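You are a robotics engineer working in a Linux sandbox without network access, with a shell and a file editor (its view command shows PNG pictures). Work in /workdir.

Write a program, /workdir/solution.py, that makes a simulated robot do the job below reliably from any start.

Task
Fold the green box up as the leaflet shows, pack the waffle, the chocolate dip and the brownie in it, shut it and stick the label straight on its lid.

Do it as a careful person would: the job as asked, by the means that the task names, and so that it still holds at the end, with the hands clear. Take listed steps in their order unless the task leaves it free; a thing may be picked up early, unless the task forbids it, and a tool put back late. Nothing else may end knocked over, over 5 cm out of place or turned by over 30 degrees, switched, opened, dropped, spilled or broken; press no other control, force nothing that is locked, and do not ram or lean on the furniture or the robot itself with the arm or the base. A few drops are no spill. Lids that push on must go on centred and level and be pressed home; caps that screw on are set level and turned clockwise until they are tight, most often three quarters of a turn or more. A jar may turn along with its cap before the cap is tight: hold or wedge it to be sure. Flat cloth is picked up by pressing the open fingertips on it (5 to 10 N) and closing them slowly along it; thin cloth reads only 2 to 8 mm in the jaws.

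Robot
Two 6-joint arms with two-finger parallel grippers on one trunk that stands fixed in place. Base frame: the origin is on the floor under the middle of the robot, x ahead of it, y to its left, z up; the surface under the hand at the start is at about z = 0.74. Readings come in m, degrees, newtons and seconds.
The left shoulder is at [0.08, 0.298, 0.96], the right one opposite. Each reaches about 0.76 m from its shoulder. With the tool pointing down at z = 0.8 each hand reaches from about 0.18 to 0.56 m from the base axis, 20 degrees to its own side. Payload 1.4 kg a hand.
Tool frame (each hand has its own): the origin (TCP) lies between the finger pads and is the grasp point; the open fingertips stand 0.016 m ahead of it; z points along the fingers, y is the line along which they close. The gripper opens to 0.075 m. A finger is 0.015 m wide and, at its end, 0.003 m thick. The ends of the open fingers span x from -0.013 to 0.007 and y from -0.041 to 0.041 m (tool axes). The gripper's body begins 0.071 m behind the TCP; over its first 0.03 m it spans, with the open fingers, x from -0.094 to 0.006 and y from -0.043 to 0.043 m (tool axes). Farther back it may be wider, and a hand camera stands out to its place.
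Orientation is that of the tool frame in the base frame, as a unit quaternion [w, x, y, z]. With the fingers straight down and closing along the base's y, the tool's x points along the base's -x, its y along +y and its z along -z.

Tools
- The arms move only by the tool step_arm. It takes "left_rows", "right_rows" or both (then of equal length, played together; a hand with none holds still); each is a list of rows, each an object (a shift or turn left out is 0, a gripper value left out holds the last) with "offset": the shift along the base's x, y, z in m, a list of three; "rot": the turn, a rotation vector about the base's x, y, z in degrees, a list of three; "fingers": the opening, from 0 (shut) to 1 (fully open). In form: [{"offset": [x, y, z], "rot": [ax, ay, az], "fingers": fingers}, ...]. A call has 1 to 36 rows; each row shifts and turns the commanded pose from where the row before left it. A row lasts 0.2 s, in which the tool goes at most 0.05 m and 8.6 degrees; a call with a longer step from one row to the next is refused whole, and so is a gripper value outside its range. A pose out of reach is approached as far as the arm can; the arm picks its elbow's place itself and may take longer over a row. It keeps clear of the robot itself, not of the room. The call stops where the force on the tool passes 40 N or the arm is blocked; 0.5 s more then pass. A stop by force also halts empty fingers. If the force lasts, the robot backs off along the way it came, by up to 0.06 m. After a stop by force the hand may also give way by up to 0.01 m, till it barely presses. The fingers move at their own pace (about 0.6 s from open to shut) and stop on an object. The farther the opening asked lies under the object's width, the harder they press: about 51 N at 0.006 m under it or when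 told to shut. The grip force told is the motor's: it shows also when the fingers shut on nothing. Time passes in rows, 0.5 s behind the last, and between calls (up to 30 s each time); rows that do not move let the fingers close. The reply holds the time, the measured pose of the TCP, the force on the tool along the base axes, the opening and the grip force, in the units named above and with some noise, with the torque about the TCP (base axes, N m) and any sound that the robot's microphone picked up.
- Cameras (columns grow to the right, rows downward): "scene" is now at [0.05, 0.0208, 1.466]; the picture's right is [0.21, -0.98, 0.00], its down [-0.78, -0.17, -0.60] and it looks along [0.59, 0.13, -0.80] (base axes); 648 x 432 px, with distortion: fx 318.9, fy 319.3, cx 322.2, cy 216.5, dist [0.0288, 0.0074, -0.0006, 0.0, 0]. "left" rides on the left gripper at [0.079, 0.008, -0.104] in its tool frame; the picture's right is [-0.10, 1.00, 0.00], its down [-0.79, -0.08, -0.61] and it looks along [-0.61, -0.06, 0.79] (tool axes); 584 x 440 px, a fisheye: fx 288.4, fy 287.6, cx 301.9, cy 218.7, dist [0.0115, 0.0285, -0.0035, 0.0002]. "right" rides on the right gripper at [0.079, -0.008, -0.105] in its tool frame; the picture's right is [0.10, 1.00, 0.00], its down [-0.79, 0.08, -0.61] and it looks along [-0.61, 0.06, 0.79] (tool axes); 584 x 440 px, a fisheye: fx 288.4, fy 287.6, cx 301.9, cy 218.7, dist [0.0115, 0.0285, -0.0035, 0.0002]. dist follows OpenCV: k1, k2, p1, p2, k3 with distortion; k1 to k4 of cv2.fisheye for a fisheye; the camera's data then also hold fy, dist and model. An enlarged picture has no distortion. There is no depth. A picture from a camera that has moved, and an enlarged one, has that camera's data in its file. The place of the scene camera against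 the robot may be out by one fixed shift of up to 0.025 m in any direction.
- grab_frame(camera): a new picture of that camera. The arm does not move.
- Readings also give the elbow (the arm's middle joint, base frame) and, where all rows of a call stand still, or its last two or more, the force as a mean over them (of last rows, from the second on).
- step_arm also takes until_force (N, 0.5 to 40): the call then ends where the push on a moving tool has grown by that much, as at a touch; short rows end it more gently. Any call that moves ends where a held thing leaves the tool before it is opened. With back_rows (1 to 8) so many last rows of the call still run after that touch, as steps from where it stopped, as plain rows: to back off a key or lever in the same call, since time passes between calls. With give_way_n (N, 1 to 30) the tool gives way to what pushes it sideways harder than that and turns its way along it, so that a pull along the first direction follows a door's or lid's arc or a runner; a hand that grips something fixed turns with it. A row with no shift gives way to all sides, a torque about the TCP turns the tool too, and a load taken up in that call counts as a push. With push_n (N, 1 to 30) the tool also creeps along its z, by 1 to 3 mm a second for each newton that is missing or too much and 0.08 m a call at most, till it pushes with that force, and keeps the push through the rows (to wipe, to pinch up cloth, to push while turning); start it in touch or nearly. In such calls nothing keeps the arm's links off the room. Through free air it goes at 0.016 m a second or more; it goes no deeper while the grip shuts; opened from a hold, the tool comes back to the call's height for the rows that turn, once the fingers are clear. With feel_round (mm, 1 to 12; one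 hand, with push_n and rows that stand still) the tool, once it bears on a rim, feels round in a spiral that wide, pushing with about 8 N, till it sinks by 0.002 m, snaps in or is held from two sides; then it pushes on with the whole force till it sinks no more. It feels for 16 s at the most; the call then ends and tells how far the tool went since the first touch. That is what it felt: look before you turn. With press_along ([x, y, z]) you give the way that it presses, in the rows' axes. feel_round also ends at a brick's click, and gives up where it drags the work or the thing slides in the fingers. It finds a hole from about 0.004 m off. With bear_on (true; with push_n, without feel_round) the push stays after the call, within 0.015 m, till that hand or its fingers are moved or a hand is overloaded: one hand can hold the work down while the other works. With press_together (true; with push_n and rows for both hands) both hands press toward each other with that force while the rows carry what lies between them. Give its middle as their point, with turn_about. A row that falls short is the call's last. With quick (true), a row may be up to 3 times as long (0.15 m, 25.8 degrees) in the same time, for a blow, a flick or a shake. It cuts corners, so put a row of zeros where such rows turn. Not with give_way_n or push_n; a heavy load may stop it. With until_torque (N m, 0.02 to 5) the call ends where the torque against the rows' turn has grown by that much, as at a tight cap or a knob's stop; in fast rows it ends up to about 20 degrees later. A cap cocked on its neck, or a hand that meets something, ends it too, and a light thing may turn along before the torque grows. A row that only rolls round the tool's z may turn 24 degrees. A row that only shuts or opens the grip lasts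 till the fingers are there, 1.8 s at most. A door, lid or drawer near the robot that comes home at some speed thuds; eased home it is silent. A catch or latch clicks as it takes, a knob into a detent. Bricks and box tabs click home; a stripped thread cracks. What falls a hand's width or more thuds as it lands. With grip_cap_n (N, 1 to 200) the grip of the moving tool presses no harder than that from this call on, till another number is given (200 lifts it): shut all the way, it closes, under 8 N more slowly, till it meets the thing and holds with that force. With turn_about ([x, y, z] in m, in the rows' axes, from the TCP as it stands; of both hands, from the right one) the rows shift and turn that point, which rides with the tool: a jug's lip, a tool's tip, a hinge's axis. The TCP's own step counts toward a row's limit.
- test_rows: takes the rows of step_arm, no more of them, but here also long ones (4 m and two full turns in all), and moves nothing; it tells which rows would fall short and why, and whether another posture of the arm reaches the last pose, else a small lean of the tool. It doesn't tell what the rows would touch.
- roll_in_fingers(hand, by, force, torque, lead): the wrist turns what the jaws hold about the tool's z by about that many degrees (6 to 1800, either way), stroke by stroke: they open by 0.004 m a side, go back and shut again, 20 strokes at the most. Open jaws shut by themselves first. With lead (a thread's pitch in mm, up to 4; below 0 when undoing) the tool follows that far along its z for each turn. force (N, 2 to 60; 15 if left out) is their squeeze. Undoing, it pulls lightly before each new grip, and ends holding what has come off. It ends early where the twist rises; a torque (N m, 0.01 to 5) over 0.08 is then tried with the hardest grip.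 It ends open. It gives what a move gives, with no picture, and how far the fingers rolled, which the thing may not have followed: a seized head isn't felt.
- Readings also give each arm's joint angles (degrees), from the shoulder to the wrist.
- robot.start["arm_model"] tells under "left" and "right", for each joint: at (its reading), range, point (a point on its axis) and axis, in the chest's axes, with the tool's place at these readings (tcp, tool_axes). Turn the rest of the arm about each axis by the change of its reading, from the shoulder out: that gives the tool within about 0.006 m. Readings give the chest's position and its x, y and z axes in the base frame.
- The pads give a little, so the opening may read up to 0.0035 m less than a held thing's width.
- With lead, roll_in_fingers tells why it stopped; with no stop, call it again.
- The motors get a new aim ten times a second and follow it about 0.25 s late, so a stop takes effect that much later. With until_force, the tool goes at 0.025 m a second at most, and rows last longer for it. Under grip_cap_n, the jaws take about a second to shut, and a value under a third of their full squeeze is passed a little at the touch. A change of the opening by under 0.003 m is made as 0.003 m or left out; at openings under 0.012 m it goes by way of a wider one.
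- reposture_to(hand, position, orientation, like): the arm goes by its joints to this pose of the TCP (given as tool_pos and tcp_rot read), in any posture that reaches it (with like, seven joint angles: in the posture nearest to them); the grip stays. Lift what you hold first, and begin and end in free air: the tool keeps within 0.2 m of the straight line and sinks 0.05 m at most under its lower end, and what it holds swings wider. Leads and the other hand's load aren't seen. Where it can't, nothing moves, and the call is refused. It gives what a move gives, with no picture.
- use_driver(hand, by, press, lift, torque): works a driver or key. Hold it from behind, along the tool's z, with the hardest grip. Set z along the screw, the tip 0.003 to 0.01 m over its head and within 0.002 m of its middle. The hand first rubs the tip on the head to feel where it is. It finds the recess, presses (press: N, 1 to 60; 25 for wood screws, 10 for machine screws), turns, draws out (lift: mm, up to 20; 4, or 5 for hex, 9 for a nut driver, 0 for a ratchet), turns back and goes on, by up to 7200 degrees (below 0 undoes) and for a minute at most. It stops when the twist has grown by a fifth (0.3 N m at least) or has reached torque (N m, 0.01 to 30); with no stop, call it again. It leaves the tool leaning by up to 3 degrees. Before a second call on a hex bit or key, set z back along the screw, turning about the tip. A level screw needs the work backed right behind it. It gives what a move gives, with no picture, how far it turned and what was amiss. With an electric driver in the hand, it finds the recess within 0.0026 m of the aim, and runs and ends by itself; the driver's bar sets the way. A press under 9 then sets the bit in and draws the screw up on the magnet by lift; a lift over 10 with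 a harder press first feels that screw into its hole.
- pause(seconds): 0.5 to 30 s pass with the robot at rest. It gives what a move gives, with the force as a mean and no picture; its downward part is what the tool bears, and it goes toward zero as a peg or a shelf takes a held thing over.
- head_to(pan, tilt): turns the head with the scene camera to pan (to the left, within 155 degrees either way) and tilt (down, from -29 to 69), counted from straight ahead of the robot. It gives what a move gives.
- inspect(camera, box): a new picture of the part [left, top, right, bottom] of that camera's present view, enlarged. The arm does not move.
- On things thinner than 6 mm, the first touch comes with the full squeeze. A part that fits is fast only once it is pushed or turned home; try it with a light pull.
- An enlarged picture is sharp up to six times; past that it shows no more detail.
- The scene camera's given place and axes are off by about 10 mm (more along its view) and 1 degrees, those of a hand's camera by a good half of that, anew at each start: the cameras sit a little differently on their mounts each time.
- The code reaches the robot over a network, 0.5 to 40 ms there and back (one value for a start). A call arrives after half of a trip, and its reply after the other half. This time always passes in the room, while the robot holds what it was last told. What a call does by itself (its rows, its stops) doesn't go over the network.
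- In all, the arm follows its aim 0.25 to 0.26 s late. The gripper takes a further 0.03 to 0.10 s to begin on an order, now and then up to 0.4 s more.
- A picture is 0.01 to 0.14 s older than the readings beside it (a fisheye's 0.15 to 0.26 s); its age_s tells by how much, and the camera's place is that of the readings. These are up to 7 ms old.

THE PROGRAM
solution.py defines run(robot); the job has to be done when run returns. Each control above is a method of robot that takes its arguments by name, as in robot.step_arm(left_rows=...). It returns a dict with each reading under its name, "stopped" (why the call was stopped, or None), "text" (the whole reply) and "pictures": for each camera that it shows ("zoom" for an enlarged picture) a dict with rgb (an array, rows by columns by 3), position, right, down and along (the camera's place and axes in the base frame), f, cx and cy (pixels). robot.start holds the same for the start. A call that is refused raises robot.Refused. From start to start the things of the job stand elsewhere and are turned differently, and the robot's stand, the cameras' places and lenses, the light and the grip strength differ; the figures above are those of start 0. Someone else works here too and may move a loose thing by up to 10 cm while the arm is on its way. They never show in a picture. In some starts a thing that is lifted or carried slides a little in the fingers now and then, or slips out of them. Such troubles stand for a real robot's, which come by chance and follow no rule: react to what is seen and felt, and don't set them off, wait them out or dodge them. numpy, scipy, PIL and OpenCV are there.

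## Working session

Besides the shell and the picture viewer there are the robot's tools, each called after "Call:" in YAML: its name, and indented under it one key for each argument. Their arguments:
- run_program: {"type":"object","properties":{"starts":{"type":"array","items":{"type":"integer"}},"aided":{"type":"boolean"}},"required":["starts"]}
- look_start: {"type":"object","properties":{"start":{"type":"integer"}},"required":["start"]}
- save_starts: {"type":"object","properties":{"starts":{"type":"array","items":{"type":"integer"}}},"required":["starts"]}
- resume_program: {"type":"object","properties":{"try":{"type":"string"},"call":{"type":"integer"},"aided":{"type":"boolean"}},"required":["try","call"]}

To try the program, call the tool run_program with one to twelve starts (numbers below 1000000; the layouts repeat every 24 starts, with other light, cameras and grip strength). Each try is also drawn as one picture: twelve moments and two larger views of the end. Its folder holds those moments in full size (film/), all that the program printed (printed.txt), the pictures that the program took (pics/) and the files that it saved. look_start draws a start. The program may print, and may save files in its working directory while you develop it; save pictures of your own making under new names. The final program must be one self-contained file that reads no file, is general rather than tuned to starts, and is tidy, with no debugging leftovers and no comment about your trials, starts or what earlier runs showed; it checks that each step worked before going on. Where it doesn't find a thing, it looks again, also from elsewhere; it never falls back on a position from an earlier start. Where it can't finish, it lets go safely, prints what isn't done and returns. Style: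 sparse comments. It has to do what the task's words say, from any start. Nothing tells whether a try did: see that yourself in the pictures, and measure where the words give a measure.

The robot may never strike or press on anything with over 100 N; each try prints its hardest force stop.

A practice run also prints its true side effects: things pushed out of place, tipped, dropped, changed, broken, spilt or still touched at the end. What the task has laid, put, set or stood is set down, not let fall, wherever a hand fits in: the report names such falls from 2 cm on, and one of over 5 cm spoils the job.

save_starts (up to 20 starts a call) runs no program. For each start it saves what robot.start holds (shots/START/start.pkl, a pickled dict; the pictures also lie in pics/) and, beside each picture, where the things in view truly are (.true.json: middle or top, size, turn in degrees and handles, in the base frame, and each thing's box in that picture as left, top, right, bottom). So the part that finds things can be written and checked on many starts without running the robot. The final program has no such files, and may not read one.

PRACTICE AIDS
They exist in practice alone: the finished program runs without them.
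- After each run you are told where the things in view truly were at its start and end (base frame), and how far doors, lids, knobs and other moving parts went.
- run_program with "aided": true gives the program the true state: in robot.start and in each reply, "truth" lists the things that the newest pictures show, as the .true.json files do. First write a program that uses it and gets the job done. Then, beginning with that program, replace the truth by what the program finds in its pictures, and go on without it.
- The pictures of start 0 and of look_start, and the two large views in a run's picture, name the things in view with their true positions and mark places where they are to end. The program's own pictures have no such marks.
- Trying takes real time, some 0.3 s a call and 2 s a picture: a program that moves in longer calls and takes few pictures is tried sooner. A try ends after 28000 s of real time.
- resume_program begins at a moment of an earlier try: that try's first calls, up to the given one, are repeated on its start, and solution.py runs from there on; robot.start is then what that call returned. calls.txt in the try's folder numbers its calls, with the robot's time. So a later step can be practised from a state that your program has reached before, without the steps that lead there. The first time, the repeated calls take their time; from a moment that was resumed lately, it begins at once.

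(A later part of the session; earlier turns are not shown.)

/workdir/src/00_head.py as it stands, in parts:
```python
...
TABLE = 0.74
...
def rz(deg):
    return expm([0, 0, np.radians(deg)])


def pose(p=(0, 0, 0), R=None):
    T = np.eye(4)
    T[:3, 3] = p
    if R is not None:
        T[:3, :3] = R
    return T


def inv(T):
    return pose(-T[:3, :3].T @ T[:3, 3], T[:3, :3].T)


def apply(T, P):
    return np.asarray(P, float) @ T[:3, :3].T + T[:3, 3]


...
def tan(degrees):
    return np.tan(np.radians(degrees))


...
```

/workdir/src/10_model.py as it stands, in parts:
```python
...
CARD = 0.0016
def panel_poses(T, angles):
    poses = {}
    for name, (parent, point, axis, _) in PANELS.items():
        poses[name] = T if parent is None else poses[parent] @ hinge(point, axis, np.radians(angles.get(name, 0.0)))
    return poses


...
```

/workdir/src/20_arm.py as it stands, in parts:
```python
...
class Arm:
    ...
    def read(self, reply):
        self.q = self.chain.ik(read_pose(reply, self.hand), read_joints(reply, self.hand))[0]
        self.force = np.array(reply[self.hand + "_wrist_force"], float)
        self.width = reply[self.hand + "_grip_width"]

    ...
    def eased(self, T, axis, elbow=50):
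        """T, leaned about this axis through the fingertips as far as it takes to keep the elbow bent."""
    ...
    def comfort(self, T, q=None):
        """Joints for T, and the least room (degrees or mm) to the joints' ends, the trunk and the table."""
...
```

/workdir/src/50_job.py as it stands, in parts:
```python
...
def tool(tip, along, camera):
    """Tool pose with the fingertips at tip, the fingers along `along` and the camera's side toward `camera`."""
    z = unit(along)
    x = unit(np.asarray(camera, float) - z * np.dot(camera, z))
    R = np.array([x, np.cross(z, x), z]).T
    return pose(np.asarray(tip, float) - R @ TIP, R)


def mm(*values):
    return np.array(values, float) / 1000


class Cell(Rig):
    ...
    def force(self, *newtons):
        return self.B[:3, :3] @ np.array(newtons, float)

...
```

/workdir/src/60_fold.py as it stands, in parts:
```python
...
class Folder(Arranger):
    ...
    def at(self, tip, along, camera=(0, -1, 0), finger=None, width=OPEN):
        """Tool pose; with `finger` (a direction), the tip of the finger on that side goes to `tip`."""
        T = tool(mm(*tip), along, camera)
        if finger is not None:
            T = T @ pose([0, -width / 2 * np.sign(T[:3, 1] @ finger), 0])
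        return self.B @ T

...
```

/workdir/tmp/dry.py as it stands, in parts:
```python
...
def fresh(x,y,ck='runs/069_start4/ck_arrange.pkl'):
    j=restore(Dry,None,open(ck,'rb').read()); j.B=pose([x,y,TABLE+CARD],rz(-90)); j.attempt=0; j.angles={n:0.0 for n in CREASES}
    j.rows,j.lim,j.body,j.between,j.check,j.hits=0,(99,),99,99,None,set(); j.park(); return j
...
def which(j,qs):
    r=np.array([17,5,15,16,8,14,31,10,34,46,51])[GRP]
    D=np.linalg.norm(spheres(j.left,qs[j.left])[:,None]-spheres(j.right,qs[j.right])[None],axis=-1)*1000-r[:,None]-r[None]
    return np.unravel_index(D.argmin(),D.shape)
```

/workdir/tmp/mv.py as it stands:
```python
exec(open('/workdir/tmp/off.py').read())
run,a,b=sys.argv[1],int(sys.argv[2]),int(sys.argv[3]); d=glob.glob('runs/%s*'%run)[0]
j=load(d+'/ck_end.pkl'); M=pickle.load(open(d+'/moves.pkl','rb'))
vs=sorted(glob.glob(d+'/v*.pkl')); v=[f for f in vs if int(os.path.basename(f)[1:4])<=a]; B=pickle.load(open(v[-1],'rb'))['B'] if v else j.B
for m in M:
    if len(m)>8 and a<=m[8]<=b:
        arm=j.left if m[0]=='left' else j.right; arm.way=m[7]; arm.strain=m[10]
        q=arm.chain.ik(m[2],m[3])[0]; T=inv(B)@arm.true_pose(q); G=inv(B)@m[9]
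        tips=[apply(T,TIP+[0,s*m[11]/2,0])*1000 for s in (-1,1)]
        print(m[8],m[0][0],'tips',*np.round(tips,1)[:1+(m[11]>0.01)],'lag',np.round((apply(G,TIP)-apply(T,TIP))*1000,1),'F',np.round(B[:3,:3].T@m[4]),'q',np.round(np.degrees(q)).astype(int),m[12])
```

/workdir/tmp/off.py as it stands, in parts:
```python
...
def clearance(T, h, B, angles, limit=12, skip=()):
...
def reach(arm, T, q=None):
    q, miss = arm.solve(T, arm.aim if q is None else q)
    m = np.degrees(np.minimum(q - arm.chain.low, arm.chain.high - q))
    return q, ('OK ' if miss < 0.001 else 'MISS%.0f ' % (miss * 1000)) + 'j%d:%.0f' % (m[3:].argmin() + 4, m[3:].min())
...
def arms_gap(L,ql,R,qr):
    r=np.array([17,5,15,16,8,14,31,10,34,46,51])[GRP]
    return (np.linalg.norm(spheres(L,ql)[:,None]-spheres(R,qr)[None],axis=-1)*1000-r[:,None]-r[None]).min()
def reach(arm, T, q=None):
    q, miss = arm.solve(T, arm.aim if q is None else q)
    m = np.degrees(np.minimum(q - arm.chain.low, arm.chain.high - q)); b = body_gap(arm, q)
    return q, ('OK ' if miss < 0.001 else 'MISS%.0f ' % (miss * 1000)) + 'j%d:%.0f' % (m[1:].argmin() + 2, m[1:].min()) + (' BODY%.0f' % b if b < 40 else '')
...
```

View /workdir/tmp/out.jpg

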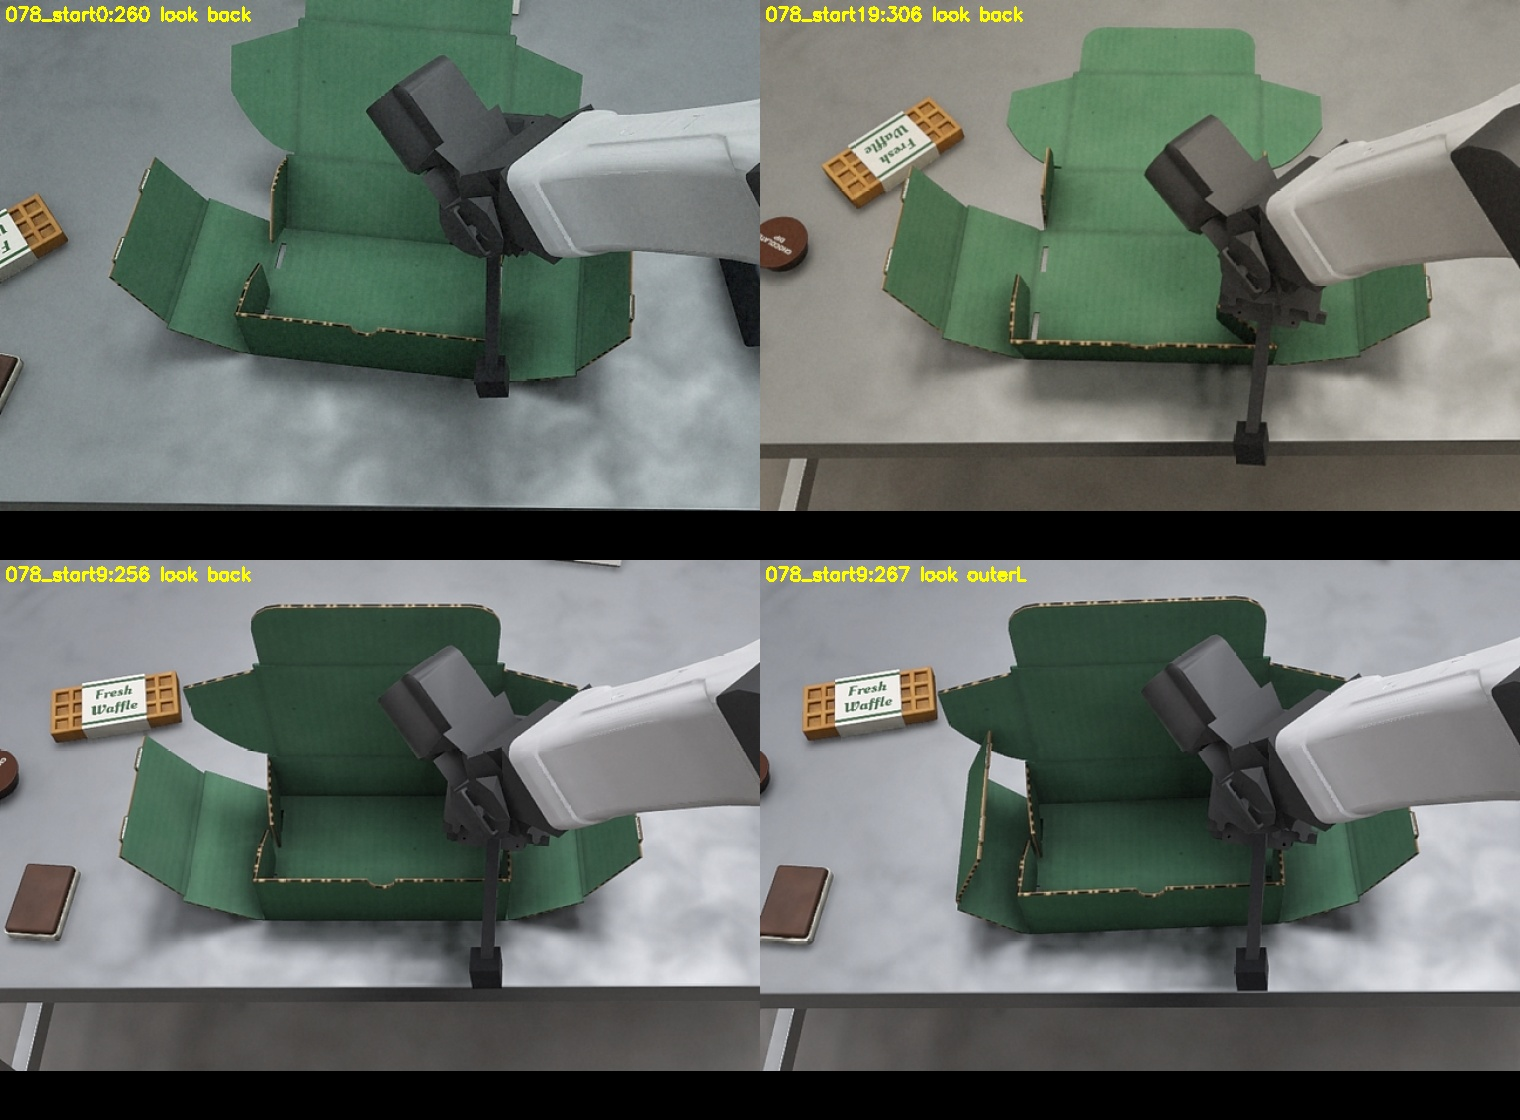

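```bash
cd /workdir && for s in 0 2 6 9 13 19; do echo "=== $s"; grep -B4 -A2 "== lock_sides" runs/078_start$s/log.txt | grep look | cut -c1-170; done; for r in 073 074; do for d in runs/${r}_start*; do echo $d $(grep -B6 -A3 "== lock_sides" $d/log.txt | grep look | tail -2| cut -c1-60); done; done; python3 tmp/mv.py 078_start0 246 260 | cut -c1-200 | grep " l "
```

```text
=== 0
[241] look outerR [430.  80.] -86 F=76 feL=92 beL=94 oL=32 tL=31 iL=6 feR=91 beR=98 oR=27 tR=31? iR=7? wR=1?
[246] look front [430.  79.] -86 F=92 feL=92 beL=94 oL=32 tL=31 iL=6 feR=91 beR=98 oR=27 tR=31? iR=7? wR=1?
[260] look back [419.  80.] -96 F=92 B=49 feL=91? beL=94 oL=31? tL=31? iL=6? feR=90 beR=92 oR=26 tR=31 iR=7 wR=1
[265] look back bearR [425.  80.] -95 F=92 B=22? feL=91 beL=94? oL=30 tL=31 iL=6 feR=90? beR=93? oR=40? tR=31? iR=7
=== 2
[279] look outerR [422.  40.] -90 F=76 feL=92 beL=95 oL=31 tL=28 iL=6 feR=91 beR=95 oR=23 tR=26? iR=5? wR=1?
[284] look front [422.  40.] -90 F=92 feL=92 beL=95 oL=31 tL=28 iL=6 feR=91 beR=95 oR=23 tR=26? iR=5? wR=1?
=== 6
[234] look front [422. 108.] -90 F=92 feL=92 beL=94 oL=34 tL=29 iL=4 feR=91 beR=96 oR=34 tR=23? iR=6? wR=1?
=== 9
[236] look outerR [421.  43.] -87 F=76 feL=92 beL=96 oL=34 tL=23 iL=4 feR=91 beR=96 oR=34 tR=23? iR=5? wR=1?
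[241] look front [422.  43.] -87 F=92 feL=92 beL=96 oL=34 tL=23 iL=4 feR=91 beR=96 oR=34 tR=23? iR=5? wR=1?
=== 13
[360] look outerR [437.  62.] -88 F=76 feL=92 beL=95 oL=35 tL=30 iL=3 feR=91 beR=97 oR=35 tR=24? iR=5? wR=1?
[365] look front [437.  62.] -88 F=92 feL=92 beL=95 oL=35 tL=30 iL=3 feR=91 beR=97 oR=35 tR=24? iR=5? wR=1?
=== 19
[283] look outerR [429.  43.] -92 F=76 feL=92 beL=96 oL=34 tL=29 iL=4 feR=92 beR=97 oR=34 tR=28? iR=6? wR=1?
[288] look front [429.  43.] -92 F=92 feL=92 beL=96 oL=34 tL=29 iL=4 feR=92 beR=97 oR=34 tR=28? iR=6? wR=1?
[306] look back [429.  43.] -92 F=76 feL=87 beL=96 oL=33? tL=29? iL=4? feR=141 beR=97 oR=18 tR=28 iR=6 wR=1
[311] look back bearR [417.  44.] -95 F=75? feL=87 beL=96? oL=33 tL=29 iL=4 feR=119? beR=97? oR=27? tR=28 iR=6 wR=1?
runs/073_start0 [232] look front [426. 84.] -88 F=92 feL=92 beL=94 oL=33 tL [247] look back [424. 83.] -90 F=92 B=92 lid=-1 feL=92? beL
runs/073_start13 [311] look front [437. 57.] -87 F=92 feL=91 beL=94 oL=25 tL [328] look back [434. 56.] -88 F=92 B=91 lid=-1 feL=91? beL
runs/073_start19 [211] look front [424. 40.] -92 F=92 feL=92 beL=96 oL=29 tL [224] look back [423. 40.] -94 F=92 B=91 lid=-1 feL=92? beL
runs/073_start2 [230] look front [424. 44.] -90 F=92 feL=90 beL=96 oL=34 tL [247] look back [413. 42.] -92 F=92 B=92 lid=-1 feL=90? beL
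runs/073_start4
runs/073_start6 [260] look front [423. 116.] -91 F=92 feL=93 beL=94 oL=34 tL [275] look back [418. 113.] -93 F=92 B=89 feL=93? beL=94 oL=
runs/073_start9 [226] look front [421. 46.] -90 F=92 feL=92 beL=96 oL=33 tL [243] look back [421. 46.] -90 F=92 B=92 lid=-1 feL=92? beL
runs/074_start0 [251] look back [419. 81.] -94 F=92 B=75 feL=91? beL=94 oL= [256] look back bearR [412. 88.] -97 F=90 B=30? lid=-1? feL
runs/074_start13 [333] look front [441. 55.] -85 F=92 feL=92 beL=94 oL=26 tL [351] look back [437. 53.] -87 F=92 B=89 lid=-1 feL=92? beL
runs/074_start19 [237] look front [423. 41.] -91 F=92 feL=92 beL=95 oL=34 tL [254] look back [421. 41.] -93 F=92 B=92 lid=-1 feL=92? beL
runs/074_start2 [235] look front [425. 42.] -91 F=92 feL=92 beL=95 oL=30 tL [251] look back [413. 40.] -95 F=92 B=90 lid=-1 feL=92? beL
runs/074_start6 [260] look front [425. 113.] -87 F=92 feL=92 beL=94 oL=31 tL [278] look back [420. 112.] -91 F=92 B=92 lid=-1 feL=92? beL
runs/074_start9 [250] look front [423. 42.] -87 F=92 feL=92 beL=96 oL=33 tL [268] look back [424. 42.] -89 F=92 B=92 lid=-1 feL=92? beL
249 l tips [-24.4  15.8  -1. ] lag [ 1.2 -1.4  1. ] F [-0. -8. 28.] q [ 23  34 126 -18  87  33] B=8
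250 l tips [-22.5  15.2   2.7] lag [-0.7 -0.8 -2.7] F [  0. -10.  26.] q [ 23  34 126 -17  87  33] beR=91 B=15
251 l tips [-23.2  14.6   3.3] lag [-0.1 -0.2 -3.3] F [ 0. -9. 26.] q [ 23  33 126 -16  87  33] beR=97 B=23
252 l tips [-24.7  13.8   3.1] lag [ 1.5  0.6 -3.1] F [-0. -9. 26.] q [ 23  33 126 -16  87  33] beR=101 B=31
253 l tips [-25.7  13.5   2.5] lag [ 2.5  1.  -2.5] F [-0. -8. 28.] q [ 23  33 126 -16  87  33] beR=104 B=39
254 l tips [-27.6  12.1  -1.1] lag [4.4 2.4 1.1] F [ 0. -6. 27.] q [ 23  34 126 -16  87  33] beR=101 B=46
255 l tips [-28.5   9.9  -2.8] lag [5.3 4.5 2.8] F [-1. -6. 30.] q [ 23  34 127 -16  87  33] beR=100 B=47
256 l tips [-23.7  14.8   4.8] lag [ 0.5 -0.3 -4.8] F [-0. -1.  0.] q [ 23  33 126 -18  87  33] beR=92 B=49
257 l tips [-22.4  17.1   7.2] lag [-1.3 -2.3 -2.4] F [ 0. -1. -0.] q [ 23  32 126 -18  86  32] 
258 l tips [-54.9 -40.4 106.5] lag [-4.9 -6.9 -5.5] F [ 1.  1. -1.] q [ 22   3 138  -2  86  32] 
259 l tips [-405.8 -155.9  229.7] lag [ 2.1 -4.1  2.3] F [ 3. -2. -2.] q [-42   5  98  76  88 -16] 
```

```bash
cd /workdir && for a in "078_start6 251 258" "078_start9 257 263" "078_start0 283 298" "078_start13 406 422" "078_start0 306 317"; do python3 tmp/mv.py $a | cut -c1-210 | sed 's/ q \[[^]]*\]//'; echo; done
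```

```text
251 l tips [-202.9   14.6   79.5] [-216.4   14.5   75.9] lag [0.5 3.4 4. ] F [-0. -0.  2.] 
252 l tips [-105.6   15.5  110.1] [-158.4   15.4   78.7] lag [-2.9  2.6  2.1] F [-2.  3. -1.] iL=7 tL=40 oL=72
252 r tips [91.6  4.  30.1] lag [3.7 7.2 5.3] F [ 1. -2. 12.] iL=7 tL=40 oL=72
253 l tips [-70.9  15.9  93.7] [-114.3   14.9   50.3] lag [-2.9  2.6  4.5] F [ 0. -2.  2.] tL=54 iL=12 oL=84 wL=-2
253 r tips [91.2  3.9 30.3] lag [4.  7.3 5. ] F [ 4. -1. 11.] tL=54 iL=12 oL=84 wL=-2
254 l tips [-67.4  14.5  91.3] [-104.7   14.    52.5] lag [ 0.9  3.8 -0. ] F [-11.  -2.   9.] tL=48 iL=11 oL=90 feL=94 wL=-3
254 r tips [90.7  4.3 30.9] lag [4.5 7.  4.5] F [ 7. -1. 10.] tL=48 iL=11 oL=90 feL=94 wL=-3
255 l tips [-59.8  14.4  74.3] [-103.6   14.6   47.8] lag [-0.9  3.5 -3.8] F [-9. -0.  6.] tL=65 iL=21
255 r tips [89.9  3.1 30.3] lag [5.4 8.1 5. ] F [ 5. -1. 12.] tL=65 iL=21
256 l tips [-56.1  19.1  44.9] [-104.4   19.5   34.1] lag [ -8.4  -1.3 -19.2] F [-0. -1.  2.] iL=60 feL=92
256 r tips [88.9  6.  34.2] lag [6.3 5.2 1.1] F [2. 2. 2.] iL=60 feL=92
257 l tips [-56.   18.   43.8] [-104.3   18.5   33.2] lag [ 0.2 -0.1 -0.1] F [-2. -1.  1.] 
258 l tips [-49.7  18.   45. ] [-110.    18.7   31.9] lag [-0.1 -0.2 -0.1] F [ 0. -0.  1.] iL=56 oL=89

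257 l tips [-209.5   13.1   78.3] [-223.1   13.    74.7] lag [0.1 4.9 1.9] F [-1.  0.  1.] 
258 l tips [-104.9   16.4  113.8] [-158.6   16.6   82. ] lag [-3.1  1.5 -1.4] F [-2. -3.  2.] iL=8 tL=35
258 r tips [92.9 11.5 30.1] lag [-0.3  5.8  5.4] F [ 0. -0. 11.] iL=8 tL=35
259 l tips [-72.6  16.4  97.6] [-116.8   15.7   53.6] lag [-0.8  2.   0.8] F [-1. -2.  2.] tL=50 iL=14 oL=82 wL=-4
259 r tips [91.6 11.  30.3] lag [1.1 6.3 5.1] F [ 3. -1.  9.] tL=50 iL=14 oL=82 wL=-4
260 l tips [-64.4  14.4  95.8] [-101.8   14.5   56.9] lag [-2.   3.5 -4.5] F [-10.  -2.   4.] tL=44 iL=12 beR=100 oL=90 feL=95
260 r tips [90.9 11.8 31.1] lag [1.8 5.5 4.4] F [ 5. -1. 10.] tL=44 iL=12 beR=100 oL=90 feL=95
261 l tips [-57.1  14.8  76.1] [-100.9   15.9   49.4] lag [-3.6  2.7 -5.5] F [-8. -1.  4.] tL=64 iL=21 wL=-2
261 r tips [90.1 11.  30.5] lag [2.6 6.2 4.9] F [ 3.  0. 12.] tL=64 iL=21 wL=-2
262 l tips [-54.6  21.   46.2] [-102.4   21.4   36.4] lag [-10.1  -3.2 -21. ] F [0. 0. 1.] iL=61 beR=100 feL=93
262 r tips [90.3 13.3 33.2] lag [2.3 4.  2.3] F [ 1. -1.  4.] iL=61 beR=100 feL=93
263 l tips [-54.9  20.7  45.5] [-102.8   21.2   35.9] lag [ 0.6 -0.3 -0.1] F [-1. -1.  2.] feL=92

283 l tips [-206.5   16.7   77.5] [-220.1   16.7   73.9] lag [0.4 1.3 1.8] F [-1.  0.  1.] 
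284 l tips [-106.2   18.4  110.9] [-159.8   18.6   78.9] lag [-1.9 -0.5  1.6] F [-3.  4. -2.] iL=9 tL=44 oL=68
284 r tips [92.8 14.  36.3] lag [-2.5  0.6  2.8] F [ 2. -1. 12.] iL=9 tL=44 oL=68
285 l tips [-69.   15.5  97.1] [-112.4   15.2   52.2] lag [-4.8  2.6  1.8] F [ 1. -2.  3.] tL=54 iL=12 beR=98 oL=83 wL=-1
285 r tips [91.2 13.8 36.9] lag [-0.8  0.8  2.2] F [ 1. -1. 13.] tL=54 iL=12 beR=98 oL=83 wL=-1
286 l tips [-65.7  15.1  94.6] [-102.8   15.3   55. ] lag [-0.8  2.8 -2.9] F [-12.  -2.   8.] tL=46 iL=9 oL=90 wL=-2 feL=94
286 r tips [90.7 13.3 37. ] lag [-0.3  1.3  2.1] F [ 4.  1. 11.] tL=46 iL=9 oL=90 wL=-2 feL=94
287 l tips [-58.2  15.3  76.4] [-101.9   16.2   49.1] lag [-2.5  2.3 -5.5] F [-8.  1.  5.] tL=66 iL=19 wL=-2
287 r tips [90.1 12.8 36.5] lag [0.2 1.8 2.6] F [ 3. -1. 13.] tL=66 iL=19 wL=-2
288 l tips [-58.6  21.6  17.1] [-107.3   21.7   23.6] lag [-5.7 -3.6 -0. ] F [-2. -3.  4.] iL=81 tL=68 feL=92
288 r tips [91.8 12.8 35.7] lag [-1.4  1.8  3.5] F [ 1. -3. 16.] iL=81 tL=68 feL=92
289 l tips [-61.6  21.2  16.7] [-110.1   21.2   23.9] lag [-2.8 -3.2  0. ] F [ 0. -1.  1.] iL=82 oL=89
289 r tips [91.7 12.7 35.6] lag [-1.3  1.8  3.5] F [ 2. -4. 19.] iL=82 oL=89
290 l tips [-90.5  21.4  20.3] [-104.7   20.8   22.7] lag [ 9.  -3.1 -1.2] F [-2. -2.  5.] oL=90 iL=116 beL=90 tL=64 feL=90
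291 l tips [-90.5  21.4  20.5] [-104.4   20.8   22.8] lag [ 8.9 -3.1 -1.3] F [-5. -2.  5.] 
292 l tips [-90.4  21.5  20.4] [-104.8   20.9   22.8] lag [ 9.  -3.2 -1.3] F [-4. -2.  3.] 
293 l tips [-94.3  20.5  20.6] lag [-1.1 -2.5  1.4] F [ 1.  3. -3.] 
294 l tips [-93.2  22.1  20.7] lag [-2.2 -4.1  1.3] F [ 1.  3. 12.] 
295 l tips [-93.3  20.3  17. ] lag [-1.9 -2.3  5. ] F [ 2.  4. 10.] 
296 l tips [-94.2  20.   15.1] lag [-0.9  9.9  2. ] F [ 1. -2. 11.] iL=108 tL=72
297 l tips [-94.9  22.9  14.4] lag [-0.3  7.1 -4.4] F [-0. -9. 29.] iL=100 tL=81
298 l tips [-95.1  21.3  10.8] lag [-0.2  8.7 -0.8] F [ 1. -5. 31.] iL=97 tL=84

406 l tips [-202.8   11.1   79.3] [-216.3   11.1   75.7] lag [-1.8  6.9  3. ] F [-0.  1.  1.] 
407 l tips [-103.9   12.1  110.5] [-157.2   12.3   78.8] lag [-4.3  5.8  1.9] F [-3.  3. -0.] iL=6 tL=42 oL=72
407 r tips [95.8 15.4 32.5] lag [-2.7  2.1  4.1] F [ 0.  0. 12.] iL=6 tL=42 oL=72
408 l tips [-71.5  11.7  94.8] [-115.6   11.    51.1] lag [-2.   6.7  3.5] F [-1. -3.  3.] tL=58 iL=12 oL=80 wL=-4
408 r tips [95.1 15.5 33.1] lag [-2.   2.   3.6] F [ 1. -1. 12.] tL=58 iL=12 oL=80 wL=-4
409 l tips [-68.5  12.7  90.2] [-107.1   12.5   51.3] lag [2.7 5.4 1.1] F [-11.  -2.   5.] tL=53 oL=87
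409 r tips [95.7 14.  32.8] lag [-2.6  3.6  3.9] F [ 2.  1. 15.] tL=53 oL=87
410 l tips [-58.8  13.4  75.8] [-102.9   13.8   49. ] lag [-1.7  4.4 -5.2] F [-9.  0.  5.] tL=60 iL=25 oL=90 wL=-3
410 r tips [95.2 13.9 33.2] lag [-2.1  3.6  3.5] F [ 2.  1. 14.] tL=60 iL=25 oL=90 wL=-3
411 l tips [-58.1  19.8  19.5] [-106.8   19.7   26.5] lag [-6.2 -1.8 -2.6] F [-4. -2.  4.] iL=82 tL=64 feL=94
411 r tips [96.  14.2 33.1] lag [-2.8  3.3  3.6] F [-0. -2. 19.] iL=82 tL=64 feL=94
412 l tips [-60.   19.7  19.2] [-108.5   19.5   26.8] lag [-4.4 -1.6 -2.6] F [ 1. -0.  1.] 
412 r tips [96.9 14.4 32.9] lag [-3.9  3.1  3.7] F [ 0. -1. 20.] 
413 l tips [-91.5  19.5  22.8] [-106.2   19.    25.6] lag [10.2 -1.3 -3.8] F [-6. -2.  7.] iL=116 beL=90 feL=90
414 l tips [-91.6  19.7  22.9] [-106.2   19.2   25.6] lag [10.3 -1.5 -3.9] F [-6. -2.  6.] 
415 l tips [-91.5  19.7  22.8] [-106.3   19.2   25.6] lag [10.3 -1.5 -3.9] F [-5. -2.  3.] 
416 l tips [-95.9  16.6  22.2] lag [ 0.2  1.4 -0.2] F [ 1.  5. -0.] iL=118 tL=61
417 l tips [-95.3  18.1  22.2] lag [-0.4 -0.1 -0.2] F [ 1.  2. 16.] 
418 l tips [-95.2  17.9  22.1] lag [-0.5  0.1 -0.1] F [-0.  2. 15.] 
419 l tips [-95.2  22.1  21.2] lag [-0.4  7.8 -4.2] F [-2. -6. 12.] beR=95
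420 l tips [-95.1  27.8  21.3] lag [ -0.7   2.1 -11.4] F [ -2. -12.  26.] beR=94 feR=84
421 l tips [-96.3  26.6  16.4] lag [ 0.7  3.4 -6.5] F [-1. -8. 29.] 
422 l tips [-96.6  25.   15.3] lag [ 0.9  5.  -5.4] F [-1. -8. 34.] 

306 r tips [230.5  13.9  59.4] [216.8  13.9  62.8] lag [-1.   4.1  6. ] F [-1. -0.  1.] 
307 l tips [-97.1  25.6  16.2] lag [-1.  -2.1 -5.4] F [-1. -2. 12.] iR=11 tR=46 oR=66
307 r tips [160.8  18.7  78.2] [107.   19.  109.6] lag [ 0.9 -0.9  2.6] F [ 3. -2.  1.] iR=11 tR=46 oR=66
308 l tips [-95.7  25.7  16.2] lag [-2.4 -2.3 -5.4] F [ 1. -2. 10.] tR=52 iR=13 oR=84 wR=-1
308 r tips [114.   16.8  52.2] [69.8 16.6 96.1] lag [3.6 1.3 2.3] F [ 2. -0.  2.] tR=52 iR=13 oR=84 wR=-1
309 l tips [-97.3  25.6  15.8] lag [-0.8 -2.1 -5. ] F [-3. -5. 12.] tR=46 iR=12 oR=91 wR=-2
309 r tips [100.8  18.4  55.2] [63.2 17.7 93.9] lag [ 3.  -0.1 -2.6] F [11. -3.  5.] tR=46 iR=12 oR=91 wR=-2
310 l tips [-99.4  25.9  16. ] lag [ 1.2 -2.4 -5.2] F [-2. -4. 13.] tR=69 iR=16
310 r tips [97.4 21.  50.2] [53.8 20.  77.1] lag [ 7.  -2.5 -6.4] F [ 9. -2.  6.] tR=69 iR=16
311 l tips [-99.9  26.2  16. ] lag [ 1.8 -2.6 -5.2] F [ 1. -4. 14.] iR=45 beR=95 tR=99 feR=95
311 r tips [100.1  25.8  29. ] [51.5 26.  23.1] lag [12.8 -7.9 -5.7] F [ 6. -2.  5.] iR=45 beR=95 tR=99 feR=95
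312 l tips [-101.2   26.3   15.7] lag [ 3.1 -2.7 -4.9] F [ 2. -2. 17.] iR=50 feR=95
312 r tips [103.5  24.9  24.5] [55.4 25.  17.6] lag [ 9.2 -7.  -0.7] F [-1.  2.  2.] iR=50 feR=95
313 r tips [100.2  23.5  22.4] [84.3 23.8 19.4] lag [-3.6 -5.6 -0.6] F [ 2. -1.  7.] iR=111 beR=90 tR=69 feR=90
314 r tips [100.2  23.4  22.4] [84.3 23.8 19.5] lag [-3.6 -5.6 -0.6] F [ 6. -3.  7.] 
315 r tips [100.4  23.5  22.5] [84.2 23.8 19.4] lag [-3.7 -5.6 -0.6] F [ 1. -0.  7.] 
316 r tips [98.8 19.3 18. ] lag [ 5.8 -1.3  4. ] F [-5.  2. -0.] iR=102 tR=78
317 r tips [95.9 18.1 17.5] lag [ 8.7 -0.   4.4] F [-3.  1. 14.] iR=100 tR=80
```

```bash
cd /workdir && cat tmp/off.py tmp/dry.py; cat tmp/t7.py; grep -n "STOPPED" runs/07[3-8]*/log.txt | sed 's/.*stopped in row [0-9]* //' | cut -c1-70 | sort | uniq -c
```

```text
# offline helpers: exec(open('tmp/off.py').read())
import glob, pickle, os, sys
os.chdir('/workdir/tmp')
for f in sorted(glob.glob('/workdir/src/*.py')) + ['/workdir/exp/dev.py', '/workdir/exp/aid.py']: exec(open(f).read())
os.chdir('/workdir')
def load(p): return restore(Aided, None, open(p, 'rb').read())
def boxpts(x0, x1, y0, y1, z0, z1, d=8):
    g = np.stack(np.meshgrid(*[np.linspace(a, b, max(2, int((b - a) / d) + 1)) for a, b in ((x0, x1), (y0, y1), (z0, z1))]), -1).reshape(-1, 3)
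    return g[np.any((g == g.min(0)) | (g == g.max(0)), 1)]
def hand_parts(h):
    parts = {}
    for s, n in ((-1, 'f-'), (1, 'f+')):
        P = []
        for z in np.arange(16, -72, -3.0):
            b = 16 - z; x0 = -1 - b * 0.9; t = 3 + 0.25 * b
            for x in np.linspace(x0, 7, int((7 - x0) / 4) + 2):
                P += [(x, s * h, z), (x, s * min(h + t, max(43, h + 3.5)), z)]
        parts[n] = np.array(P)
    parts['body'] = np.r_[boxpts(-94, 6, -43, 43, -101, -71), boxpts(-78, -8, -35, 35, -200, -101)]
    parts['cam'] = np.r_[boxpts(66, 94, -22, 22, -120, -92, 6), np.linspace([0, 0, -135], [75, 0, -112], 14)]
    return {k: v / 1000 for k, v in parts.items()}
def seg_dist(P, a, b):
    t = np.clip((P - a) @ (b - a) / max((b - a) @ (b - a), 1e-12), 0, 1); return np.linalg.norm(P - a - t[:, None] * (b - a), axis=1)
def panel_dist(P, T, outline):
    Q = apply(inv(T), P); z = np.abs(Q[:, 2] + CARD / 2)
    e = np.min([seg_dist(Q[:, :2], a[:2], b[:2]) for a, b in zip(outline, np.roll(outline, -1, 0))], 0)
    return np.hypot(z, np.where(inside(outline, Q), 0, e)) - CARD / 2
def clearance(T, h, B, angles, limit=12, skip=()):
    out = []; poses = panel_poses(B, angles)
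    for n, P in hand_parts(h).items():
        P = apply(T, P); d = (P[:, 2].min() - TABLE) * 1000
        if d < limit: out.append('%s/table %.0f' % (n, d))
        for k, (_, _, _, o) in PANELS.items():
            if k in skip or apply(poses[k], o)[:, 2].max() < TABLE + 0.004: continue
            d = panel_dist(P, poses[k], o).min() * 1000
            if d < limit: out.append('%s/%s %.0f' % (n, k, d))
    return ', '.join(out)
def reach(arm, T, q=None):
    q, miss = arm.solve(T, arm.aim if q is None else q)
    m = np.degrees(np.minimum(q - arm.chain.low, arm.chain.high - q))
    return q, ('OK ' if miss < 0.001 else 'MISS%.0f ' % (miss * 1000)) + 'j%d:%.0f' % (m[3:].argmin() + 4, m[3:].min())
def draw(B, angles, hands, size=300, scale=0.75, centre=(0, 20, 90)):
    ims = []
    for ax in (np.array([[1, 0, 0], [0, 0, -1]]), np.array([[0, 1, 0], [0, 0, -1]]), np.array([[1, 0, 0], [0, -1, 0]])):
        im = np.full((size, int(size * 1.4), 3), 255, np.uint8)
        px = lambda P: np.round((apply(inv(B), P) * 1000 - centre) @ ax.T * scale + [size * 0.7, size / 2]).astype(np.int32)
        for k, T in panel_poses(B, angles).items(): cv2.polylines(im, [px(apply(T, PANELS[k][3]))], True, (0, 140, 0))
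        for c, (T, h) in zip(((200, 0, 0), (0, 0, 200)), hands):
            for n, P in hand_parts(h).items(): cv2.polylines(im, [cv2.convexHull(px(apply(T, P)))], True, c)
        ims.append(im)
    return np.hstack(ims)
HP=np.array([(0,0,0),(3,38,12),(3,-38,12),(-45,0,-86),(-85,35,-86),(-85,-35,-86),(0,35,-86),(0,-35,-86),(79,0,-104),(-44,0,-140),(40,0,-120)])/1000
GRP=np.array([0,1,1,2,3,3,4,4,5,6,7,8,9,10])
def spheres(arm,q):
    T,P,A=arm.chain.frames(q); return np.r_[apply(T,HP),P[[3,4]],[(P[3]*3+P[2])/4]]
def body_gap(arm,q):
    S=spheres(arm,q)*1000; r=np.array([-58,-54,1,-31,-33,-39,-35,-53,-25,-19,-5])[GRP]
    f=lambda dx,dz: np.where((dx>0)|(dz>0),np.hypot(np.maximum(dx,0),np.maximum(dz,0)),np.maximum(dx,dz))
    return (np.minimum(f(S[:,0]-224,S[:,2]-911),f(np.hypot(S[:,0]-65,np.abs(S[:,1])-300)-118,S[:,2]-1064))-r).min()
def arms_gap(L,ql,R,qr):
    r=np.array([17,5,15,16,8,14,31,10,34,46,51])[GRP]
    return (np.linalg.norm(spheres(L,ql)[:,None]-spheres(R,qr)[None],axis=-1)*1000-r[:,None]-r[None]).min()
def reach(arm, T, q=None):
    q, miss = arm.solve(T, arm.aim if q is None else q)
    m = np.degrees(np.minimum(q - arm.chain.low, arm.chain.high - q)); b = body_gap(arm, q)
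    return q, ('OK ' if miss < 0.001 else 'MISS%.0f ' % (miss * 1000)) + 'j%d:%.0f' % (m[1:].argmin() + 2, m[1:].min()) + (' BODY%.0f' % b if b < 40 else '')
def overhang(T,h,P,normal):
    "how far the finger (z<65) sticks out along `normal` (box frame) beyond its tip"
    Q=apply(inv(P)@T,np.r_[hand_parts(h)['f-'],hand_parts(h)['f+']])*1000; d=Q@normal
    return d[(Q[:,2]>45)&(Q[:,2]<63)].max()-d[Q[:,2]<Q[:,2].min()+6].max()
exec(open('/workdir/tmp/off.py').read())
def note(*a): pass
OWN=[n for n in PANELS for _ in FACES[n]]
class Dry(Job):
    hull=(99,)
    def trace(j,*a): pass
    def mark(j,*a): pass
    def look(j,*a): pass
    def trace_route(j,arm,n,spare,rooms):
        if n or spare<0: print('     route',arm.hand,'via',n,'spare %.0f'%(spare*1000),'least %.0f'%(rooms.min()*1000))
    def send(j,commands,**o):
        for arm,c in commands.items():
            arm.told=c[-1][0]; arm.q=arm.aim.copy()
            if c[-1][1] is not None: arm.fingers=c[-1][1]; arm.width=c[-1][1]*OPEN
        j.rows+=len(c); return True
    def settle(j,*a,**k): pass
    def play(j,paths,fingers=None,loads={},**o):
        n=max(map(len,paths.values())); qs={a:a.aim for a in j.arms}; tree=cKDTree(box_points(j.B,j.angles))
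        for k in range(n):
            for a,p in paths.items():
                T=p[min(k,len(p)-1)]; q,c=a.comfort(T,qs[a]); qs[a]=q
                lim=np.degrees(np.minimum(q-a.chain.low,a.chain.high-q)); _,miss=a.solve(T,q)
                if lim.min()<j.lim[0]: j.lim=(round(lim.min()),a.hand[0],int(lim.argmin()+1),round(miss*1000,1))
                j.body=min(j.body,round(body_gap(a,q)))
                if k%2==0:
                    c_,r_=a.hull(q); d_,i_=tree.query(c_); d_=(d_-r_)*1000; d_[10:18]=99
                    if d_.min()<getattr(j,'hwarn',-99): print('     hull',round(d_.min()),int(d_.argmin()),OWN[i_[d_.argmin()]],'row',j.rows,k,np.round(apply(inv(j.B)@T,TIP)*1000))
                    if d_.min()<j.hull[0]: j.hull=(round(d_.min()),a.hand[0],int(d_.argmin()),OWN[i_[d_.argmin()]])
                if j.check and k%2==0:
                    for w in clearance(T,a.width/2,j.B,j.angles,3,j.check).split(', '):
                        if w: j.hits.add(a.hand[0]+':'+w.split(' ')[0])
            g=round(arms_gap(j.left,qs[j.left],j.right,qs[j.right])); j.between=min(j.between,g)
            if g<getattr(j,'warn',-99): print('     gap',g,'row',j.rows,k,n,[np.round(apply(inv(j.B)@p[min(k,len(p)-1)],TIP)*1000) for p in paths.values()],which(j,qs))
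        return Rig.play(j,paths,fingers,loads,**o)
    def do(j,name,*args,check=None,**after):
        j.rows,j.lim,j.body,j.between,j.check,j.hits=0,(99,),99,99,check,set()
        j.hull=(99,)
        try: getattr(j,name)(*args); e=''
        except Trouble as t: e=str(t)
        print('  %-20s rows %3d lim %s body %d arms %d hull %s %s %s'%(name,j.rows,j.lim,j.body,j.between,j.hull,e,' '.join(sorted(j.hits)))); j.angles.update(after)
def fresh(x,y,ck='runs/069_start4/ck_arrange.pkl'):
    j=restore(Dry,None,open(ck,'rb').read()); j.B=pose([x,y,TABLE+CARD],rz(-90)); j.attempt=0; j.angles={n:0.0 for n in CREASES}
    j.rows,j.lim,j.body,j.between,j.check,j.hits=0,(99,),99,99,None,set(); j.park(); return j
ERECT=dict(front=90,back=90,**{k+s:v for s in 'LR' for k,v in dict(fear=90,bear=90,outer=90,top=80,inner=100).items()})
def fold(j):
    L,R=j.arms
    j.do('hold',R); j.do('crease_back_ear',L,bearL=92); j.do('park',[L]); j.do('lift_front_ear',L,fearL=12); j.do('park',[L])
    j.do('lift_front_wall',L,front=24,fearL=29); j.do('park',[L]); j.do('flatten_front_ear',L,front=17,fearL=10); j.do('park',[L])
    j.do('overbend_front_wall',L,front=84,fearL=-37,fearR=-37); j.do('park',[L]); j.do('crease_front_ear',L,fearL=91,front=81); j.do('park',[L])
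    j.do('lift_side',L,outerL=33,topL=17); j.do('park',[L]); j.do('let_go',R); j.do('park',[R]); j.do('hold',L)
    j.do('crease_back_ear',R,bearR=92); j.do('park',[R]); j.do('crease_front_ear',R,fearR=91,front=66); j.do('park',[R]); j.do('lift_side',R,outerR=33,topR=17); j.do('park',[R])
    j.do('right_front_wall',R,front=86); j.do('park',[R]); j.do('raise_back_wall',R,back=89); j.go({L: L.goal @ pose([0, 0, -0.12])}); j.do('park',[L],check=('x',)); j.do('roll_side',L)
    j.do('release',R,.017,.07); j.do('park',[R],check=('x',)); j.do('roll_side',R)
def lid(j):
    L,R=j.arms; j.angles.update(ERECT); X=('x',)
    j.do('hold_side',L); j.do('swing_wing',R,wingR=55); j.do('park',[R],check=X); j.do('squeeze_wing',R,wingR=88); j.do('park',[R],check=X); j.do('release',L); j.do('park',[L],check=X)
    j.do('hold_side',R); j.do('swing_wing',L,wingL=55); j.do('park',[L],check=X); j.do('squeeze_wing',L,wingL=88); j.do('park',[L],check=X)
    j.do('swing_tuck',L,tuck=83); j.do('release',R); j.do('clasp_lid',R); j.do('park',[L],check=X); j.do('lower_lid',R,lid=90); j.do('park',[R],check=X); j.do('press_lid',R)

def which(j,qs):
    r=np.array([17,5,15,16,8,14,31,10,34,46,51])[GRP]
    D=np.linalg.norm(spheres(j.left,qs[j.left])[:,None]-spheres(j.right,qs[j.right])[None],axis=-1)*1000-r[:,None]-r[None]
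    return np.unravel_index(D.argmin(),D.shape)
exec(open('/workdir/tmp/dry.py').read())
for y in (.05,.15):
    j=fresh(.422,y); L,R=j.arms; j.angles.update(bearL=92,bearR=92,fearL=91,fearR=91,front=88,outerL=33,outerR=33,topL=20,topR=20); j.warn=3
    j.do('hold',L)
    j.do('raise_back_wall',R,back=90); j.go({L: L.goal @ pose([0, 0, -0.12])}); j.do('park',[L],check=('x',)); j.hwarn=4; j.do('roll_side',L)
    j.do('release',R,.017,.07); j.do('park',[R],check=('x',)); j.do('roll_side',R)
      2 (left hand): the arm was blocked; the commanded pose is now the measur
      2 (left hand): the force on the tool passed its limit at 40 N (the readi
      2 (left hand): the force on the tool passed its limit at 42 N (the readi
      1 (left hand): the force on the tool passed its limit at 43 N (the readi
      4 (left hand): the held thing left the tool; the commanded pose is now t
      2 (right hand): the arm was blocked (forearm on the other arm); the comm
      1 (right hand): the arm was blocked; the commanded pose is now the measu
      3 (right hand): the force on the tool passed its limit at 40 N (the read
      1 (right hand): the force on the tool passed its limit at 63 N (the read
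```

```bash
cd /workdir && cat > tmp/t10.py <<'E'
exec(open('/workdir/tmp/dry.py').read())
j=fresh(.422,.05); L,R=j.arms
print(np.degrees(R.chain.low).round(),np.degrees(R.chain.high).round())
j.angles.update(bearL=92,bearR=92,fearL=91,fearR=91,front=90,outerL=33,outerR=33,topL=25,topR=25)
def pinch(wall,lean,ear,out=0):
    square, turned = (panel_poses(j.B, {"back": wall, 'bearR': w})['bearR'] for w in (90, ear))
    T = tool(apply(square, mm(144, 104, -0.8)), j.force(0, tan(lean), -1), j.force(0, -1, 0))
    return turned @ inv(square) @ R.eased(T, j.B[:3, 0]) @ pose(mm(-1, 0, 8))
for y in (.045,.11):
  for yaw in (-90,-100):
    j.B=pose([.422,y,TABLE+CARD],rz(yaw)); print('y',y,'yaw',yaw)
    holds=[((-23,17,0),(0.36,0.65,-1)),((-10,10,0),(0.5,0.5,-1)),((-23,0,0),(0.45,0.3,-1)),((-40,10,0),(0.2,0.5,-1))]
    ql=[L.comfort(j.at(*h))[0] for h in holds]
    for wall,lean,ear in ((0,12,90),(15,22,90),(30,37,90),(45,50,92),(45,30,98),(60,50,100),(60,35,103),(75,45,108),(75,39,108),(90,39,110),(90,30,110),(90,39,104)):
        T=pinch(wall,lean,ear); q,c=R.comfort(T); A=dict(j.angles,back=wall,bearR=ear)
        print(wall,lean,ear,reach(R,T,q)[1],np.degrees(q).round().astype(int),'gap',[round(arms_gap(L,a,R,q)) for a in ql],which(j,{L:ql[0],R:q}),clearance(T,0.001,j.B,A,9,('bearR',)))
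for h in holds: print(h,clearance(j.at(*h),0,j.B,dict(j.angles,back=90),20))
E
python3 tmp/t10.py 2>&1 | sed 's/np.int64//g' | cut -c1-170
```

```text
[-148.  -88.    2.  -88.    2. -118.] [173. 118. 175.  88. 178. 118.]
y 0.045 yaw -90
0 12 90 OK j4:33 [28 63 49 55 96 26] gap [83, 81, 85, 79] ((5), (6)) 
15 22 90 OK j4:47 [30 53 68 41 99 27] gap [77, 78, 83, 73] ((5), (6)) 
30 37 90 OK j5:70 [ 33  40  95  14 108  27] gap [75, 79, 86, 62] ((12), (12)) 
45 50 92 OK j5:59 [ 38  35 111  -7 119  26] gap [56, 69, 81, 47] ((12), (12)) cam/front 1, cam/fearR 4
45 30 98 OK j4:54 [ 36  45  81  34 112  35] gap [52, 56, 59, 37] ((12), (12)) 
60 50 100 OK j5:50 [ 43  37 106   3 128  35] gap [25, 40, 54, 18] ((12), (12)) cam/front 6
60 35 103 OK j4:57 [ 39  43  87  31 119  42] gap [26, 34, 41, 13] ((12), (12)) 
75 45 108 OK j5:49 [ 44  41  97  21 129  50] gap [4, 18, 33, -4] ((12), (12)) 
75 39 108 OK j5:54 [ 42  42  92  28 124  50] gap [10, 22, 33, 0] ((12), (12)) 
90 39 110 OK j5:56 [ 42  40  98  23 122  55] gap [16, 29, 42, 7] ((12), (12)) body/lid 4
90 30 110 OK j4:56 [ 39  42  91  32 114  54] gap [28, 35, 47, 17] ((12), (12)) f+/lid 5, body/lid -1, body/tuck 3, body/wingR -0
90 39 104 OK j5:58 [ 41  38 103  16 120  47] gap [29, 35, 50, 21] ((12), (12)) f-/fearR 7
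y 0.045 yaw -100
0 12 90 OK j4:31 [26 60 55 57 95 35] gap [86, 84, 87, 81] ((5), (6)) 
15 22 90 OK j4:48 [ 30  48  76  40 102  36] gap [77, 78, 83, 74] ((5), (6)) 
30 37 90 OK j5:65 [ 35  38  98  17 113  37] gap [73, 79, 86, 60] ((12), (12)) 
45 50 92 OK j5:52 [ 41  34 110   1 126  38] gap [55, 69, 81, 47] ((12), (12)) cam/front 1, cam/fearR 4
45 30 98 OK j4:50 [ 37  44  83  38 115  46] gap [48, 54, 58, 34] ((12), (12)) 
60 50 100 OK j5:44 [ 45  38 102  16 134  49] gap [24, 40, 55, 18] ((12), (12)) cam/front 6
60 35 103 OK j4:50 [ 40  43  86  38 122  54] gap [23, 33, 41, 11] ((12), (12)) 
75 45 108 OK j5:45 [ 45  43  92  34 133  65] gap [3, 19, 35, -2] ((12), (12)) 
75 39 108 OK j4:50 [ 43  44  88  38 127  64] gap [8, 21, 35, -1] ((12), (12)) 
90 39 110 OK j6:49 [ 44  41  95  33 126  69] gap [15, 30, 45, 8] ((12), (12)) body/lid 4
90 30 110 OK j4:50 [ 41  42  90  38 116  67] gap [27, 35, 48, 16] ((12), (12)) f+/lid 5, body/lid -1, body/tuck 3, body/wingR -0
90 39 104 OK j5:54 [ 44  38 100  25 124  61] gap [29, 35, 50, 22] ((12), (12)) f-/fearR 7
y 0.11 yaw -90
0 12 90 OK j4:42 [ 36  63  51  46 103  32] gap [78, 77, 82, 74] ((5), (6)) 
15 22 90 OK j4:40 [ 36  61  52  48 102  32] gap [77, 78, 83, 73] ((5), (6)) 
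30 37 90 OK j4:65 [ 40  48  80  23 111  33] gap [76, 79, 87, 63] ((5), (6)) 
45 50 92 OK j5:55 [ 45  42  96   4 123  32] gap [58, 72, 82, 50] ((12), (12)) cam/front 1, cam/fearR 4
45 30 98 OK j4:42 [ 42  56  62  46 114  41] gap [52, 58, 62, 38] ((12), (12)) 
60 50 100 OK j5:47 [ 48  46  89  16 131  42] gap [27, 43, 58, 21] ((12), (12)) cam/front 6
60 35 103 OK j4:45 [ 45  54  67  43 121  48] gap [27, 37, 45, 15] ((12), (12)) 
75 45 108 OK j5:47 [ 49  51  77  35 131  57] gap [6, 22, 37, 0] ((12), (12)) 
75 39 108 OK j4:47 [ 48  53  72  41 126  57] gap [12, 25, 37, 2] ((12), (12)) 
90 39 110 OK j4:53 [ 48  50  79  35 124  62] gap [18, 32, 46, 10] ((12), (12)) body/lid 4
90 30 110 OK j4:45 [ 45  52  73  43 115  61] gap [30, 37, 50, 19] ((12), (12)) f+/lid 5, body/lid -1, body/tuck 3, body/wingR -0
90 39 104 OK j5:56 [ 48  47  86  28 122  54] gap [31, 37, 51, 24] ((12), (12)) f-/fearR 7
y 0.11 yaw -100
0 12 90 OK j4:34 [ 34  63  50  54 102  41] gap [81, 80, 84, 77] ((5), (6)) 
15 22 90 OK j4:38 [ 36  58  58  50 104  43] gap [78, 78, 84, 74] ((5), (6)) 
30 37 90 OK j4:61 [ 41  46  82  27 116  44] gap [74, 80, 87, 62] ((12), (12)) 
45 50 92 OK j5:48 [ 47  42  95  13 130  45] gap [58, 71, 82, 50] ((12), (12)) cam/front 1, cam/fearR 4
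45 30 98 OK j4:37 [ 43  55  63  51 117  52] gap [50, 56, 62, 36] ((12), (12)) 
60 50 100 OK j5:42 [ 50  48  83  30 136  57] gap [27, 43, 55, 21] ((12), (12)) cam/front 6
60 35 103 OK j4:36 [ 46  55  65  52 123  61] gap [26, 36, 46, 14] ((12), (12)) 
75 45 108 OK j4:38 [ 51  55  70  50 134  72] gap [7, 24, 37, 2] ((12), (12)) 
75 39 108 OK j4:35 [ 49  55  67  53 128  71] gap [12, 26, 40, 3] ((12), (12)) 
90 39 110 OK j4:41 [ 50  52  74  47 127  76] gap [19, 34, 50, 13] ((12), (12)) body/lid 4
90 30 110 OK j4:38 [ 47  53  71  50 117  73] gap [29, 37, 52, 19] ((12), (12)) f+/lid 5, body/lid -1, body/tuck 3, body/wingR -0
90 39 104 OK j4:50 [ 49  48  82  38 125  68] gap [32, 37, 52, 26] ((12), (12)) f-/fearR 7
((-23, 17, 0), (0.36, 0.65, -1)) f-/table -2, f+/table -3, body/front 15, body/lid 10, body/fearL 7, body/wingL 10
((-10, 10, 0), (0.5, 0.5, -1)) f-/table -1, f-/lid 15, f+/table -2, f+/lid 15, f+/wingL 18, body/front 19, body/back 17, body/lid 1, body/fearL 9, body/bearL 11, body/win
((-23, 0, 0), (0.45, 0.3, -1)) f-/table -0, f-/lid 8, f+/table -1, f+/back 16, f+/lid 8, f+/wingL 9, body/back 12, body/lid -1, body/fearL 2, body/bearL 8, body/wingL -1
((-40, 10, 0), (0.2, 0.5, -1)) f-/table -1, f-/lid 19, f+/table -2, f+/lid 19, f+/wingL 20, body/lid 5, body/fearL 3, body/wingL 5
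```

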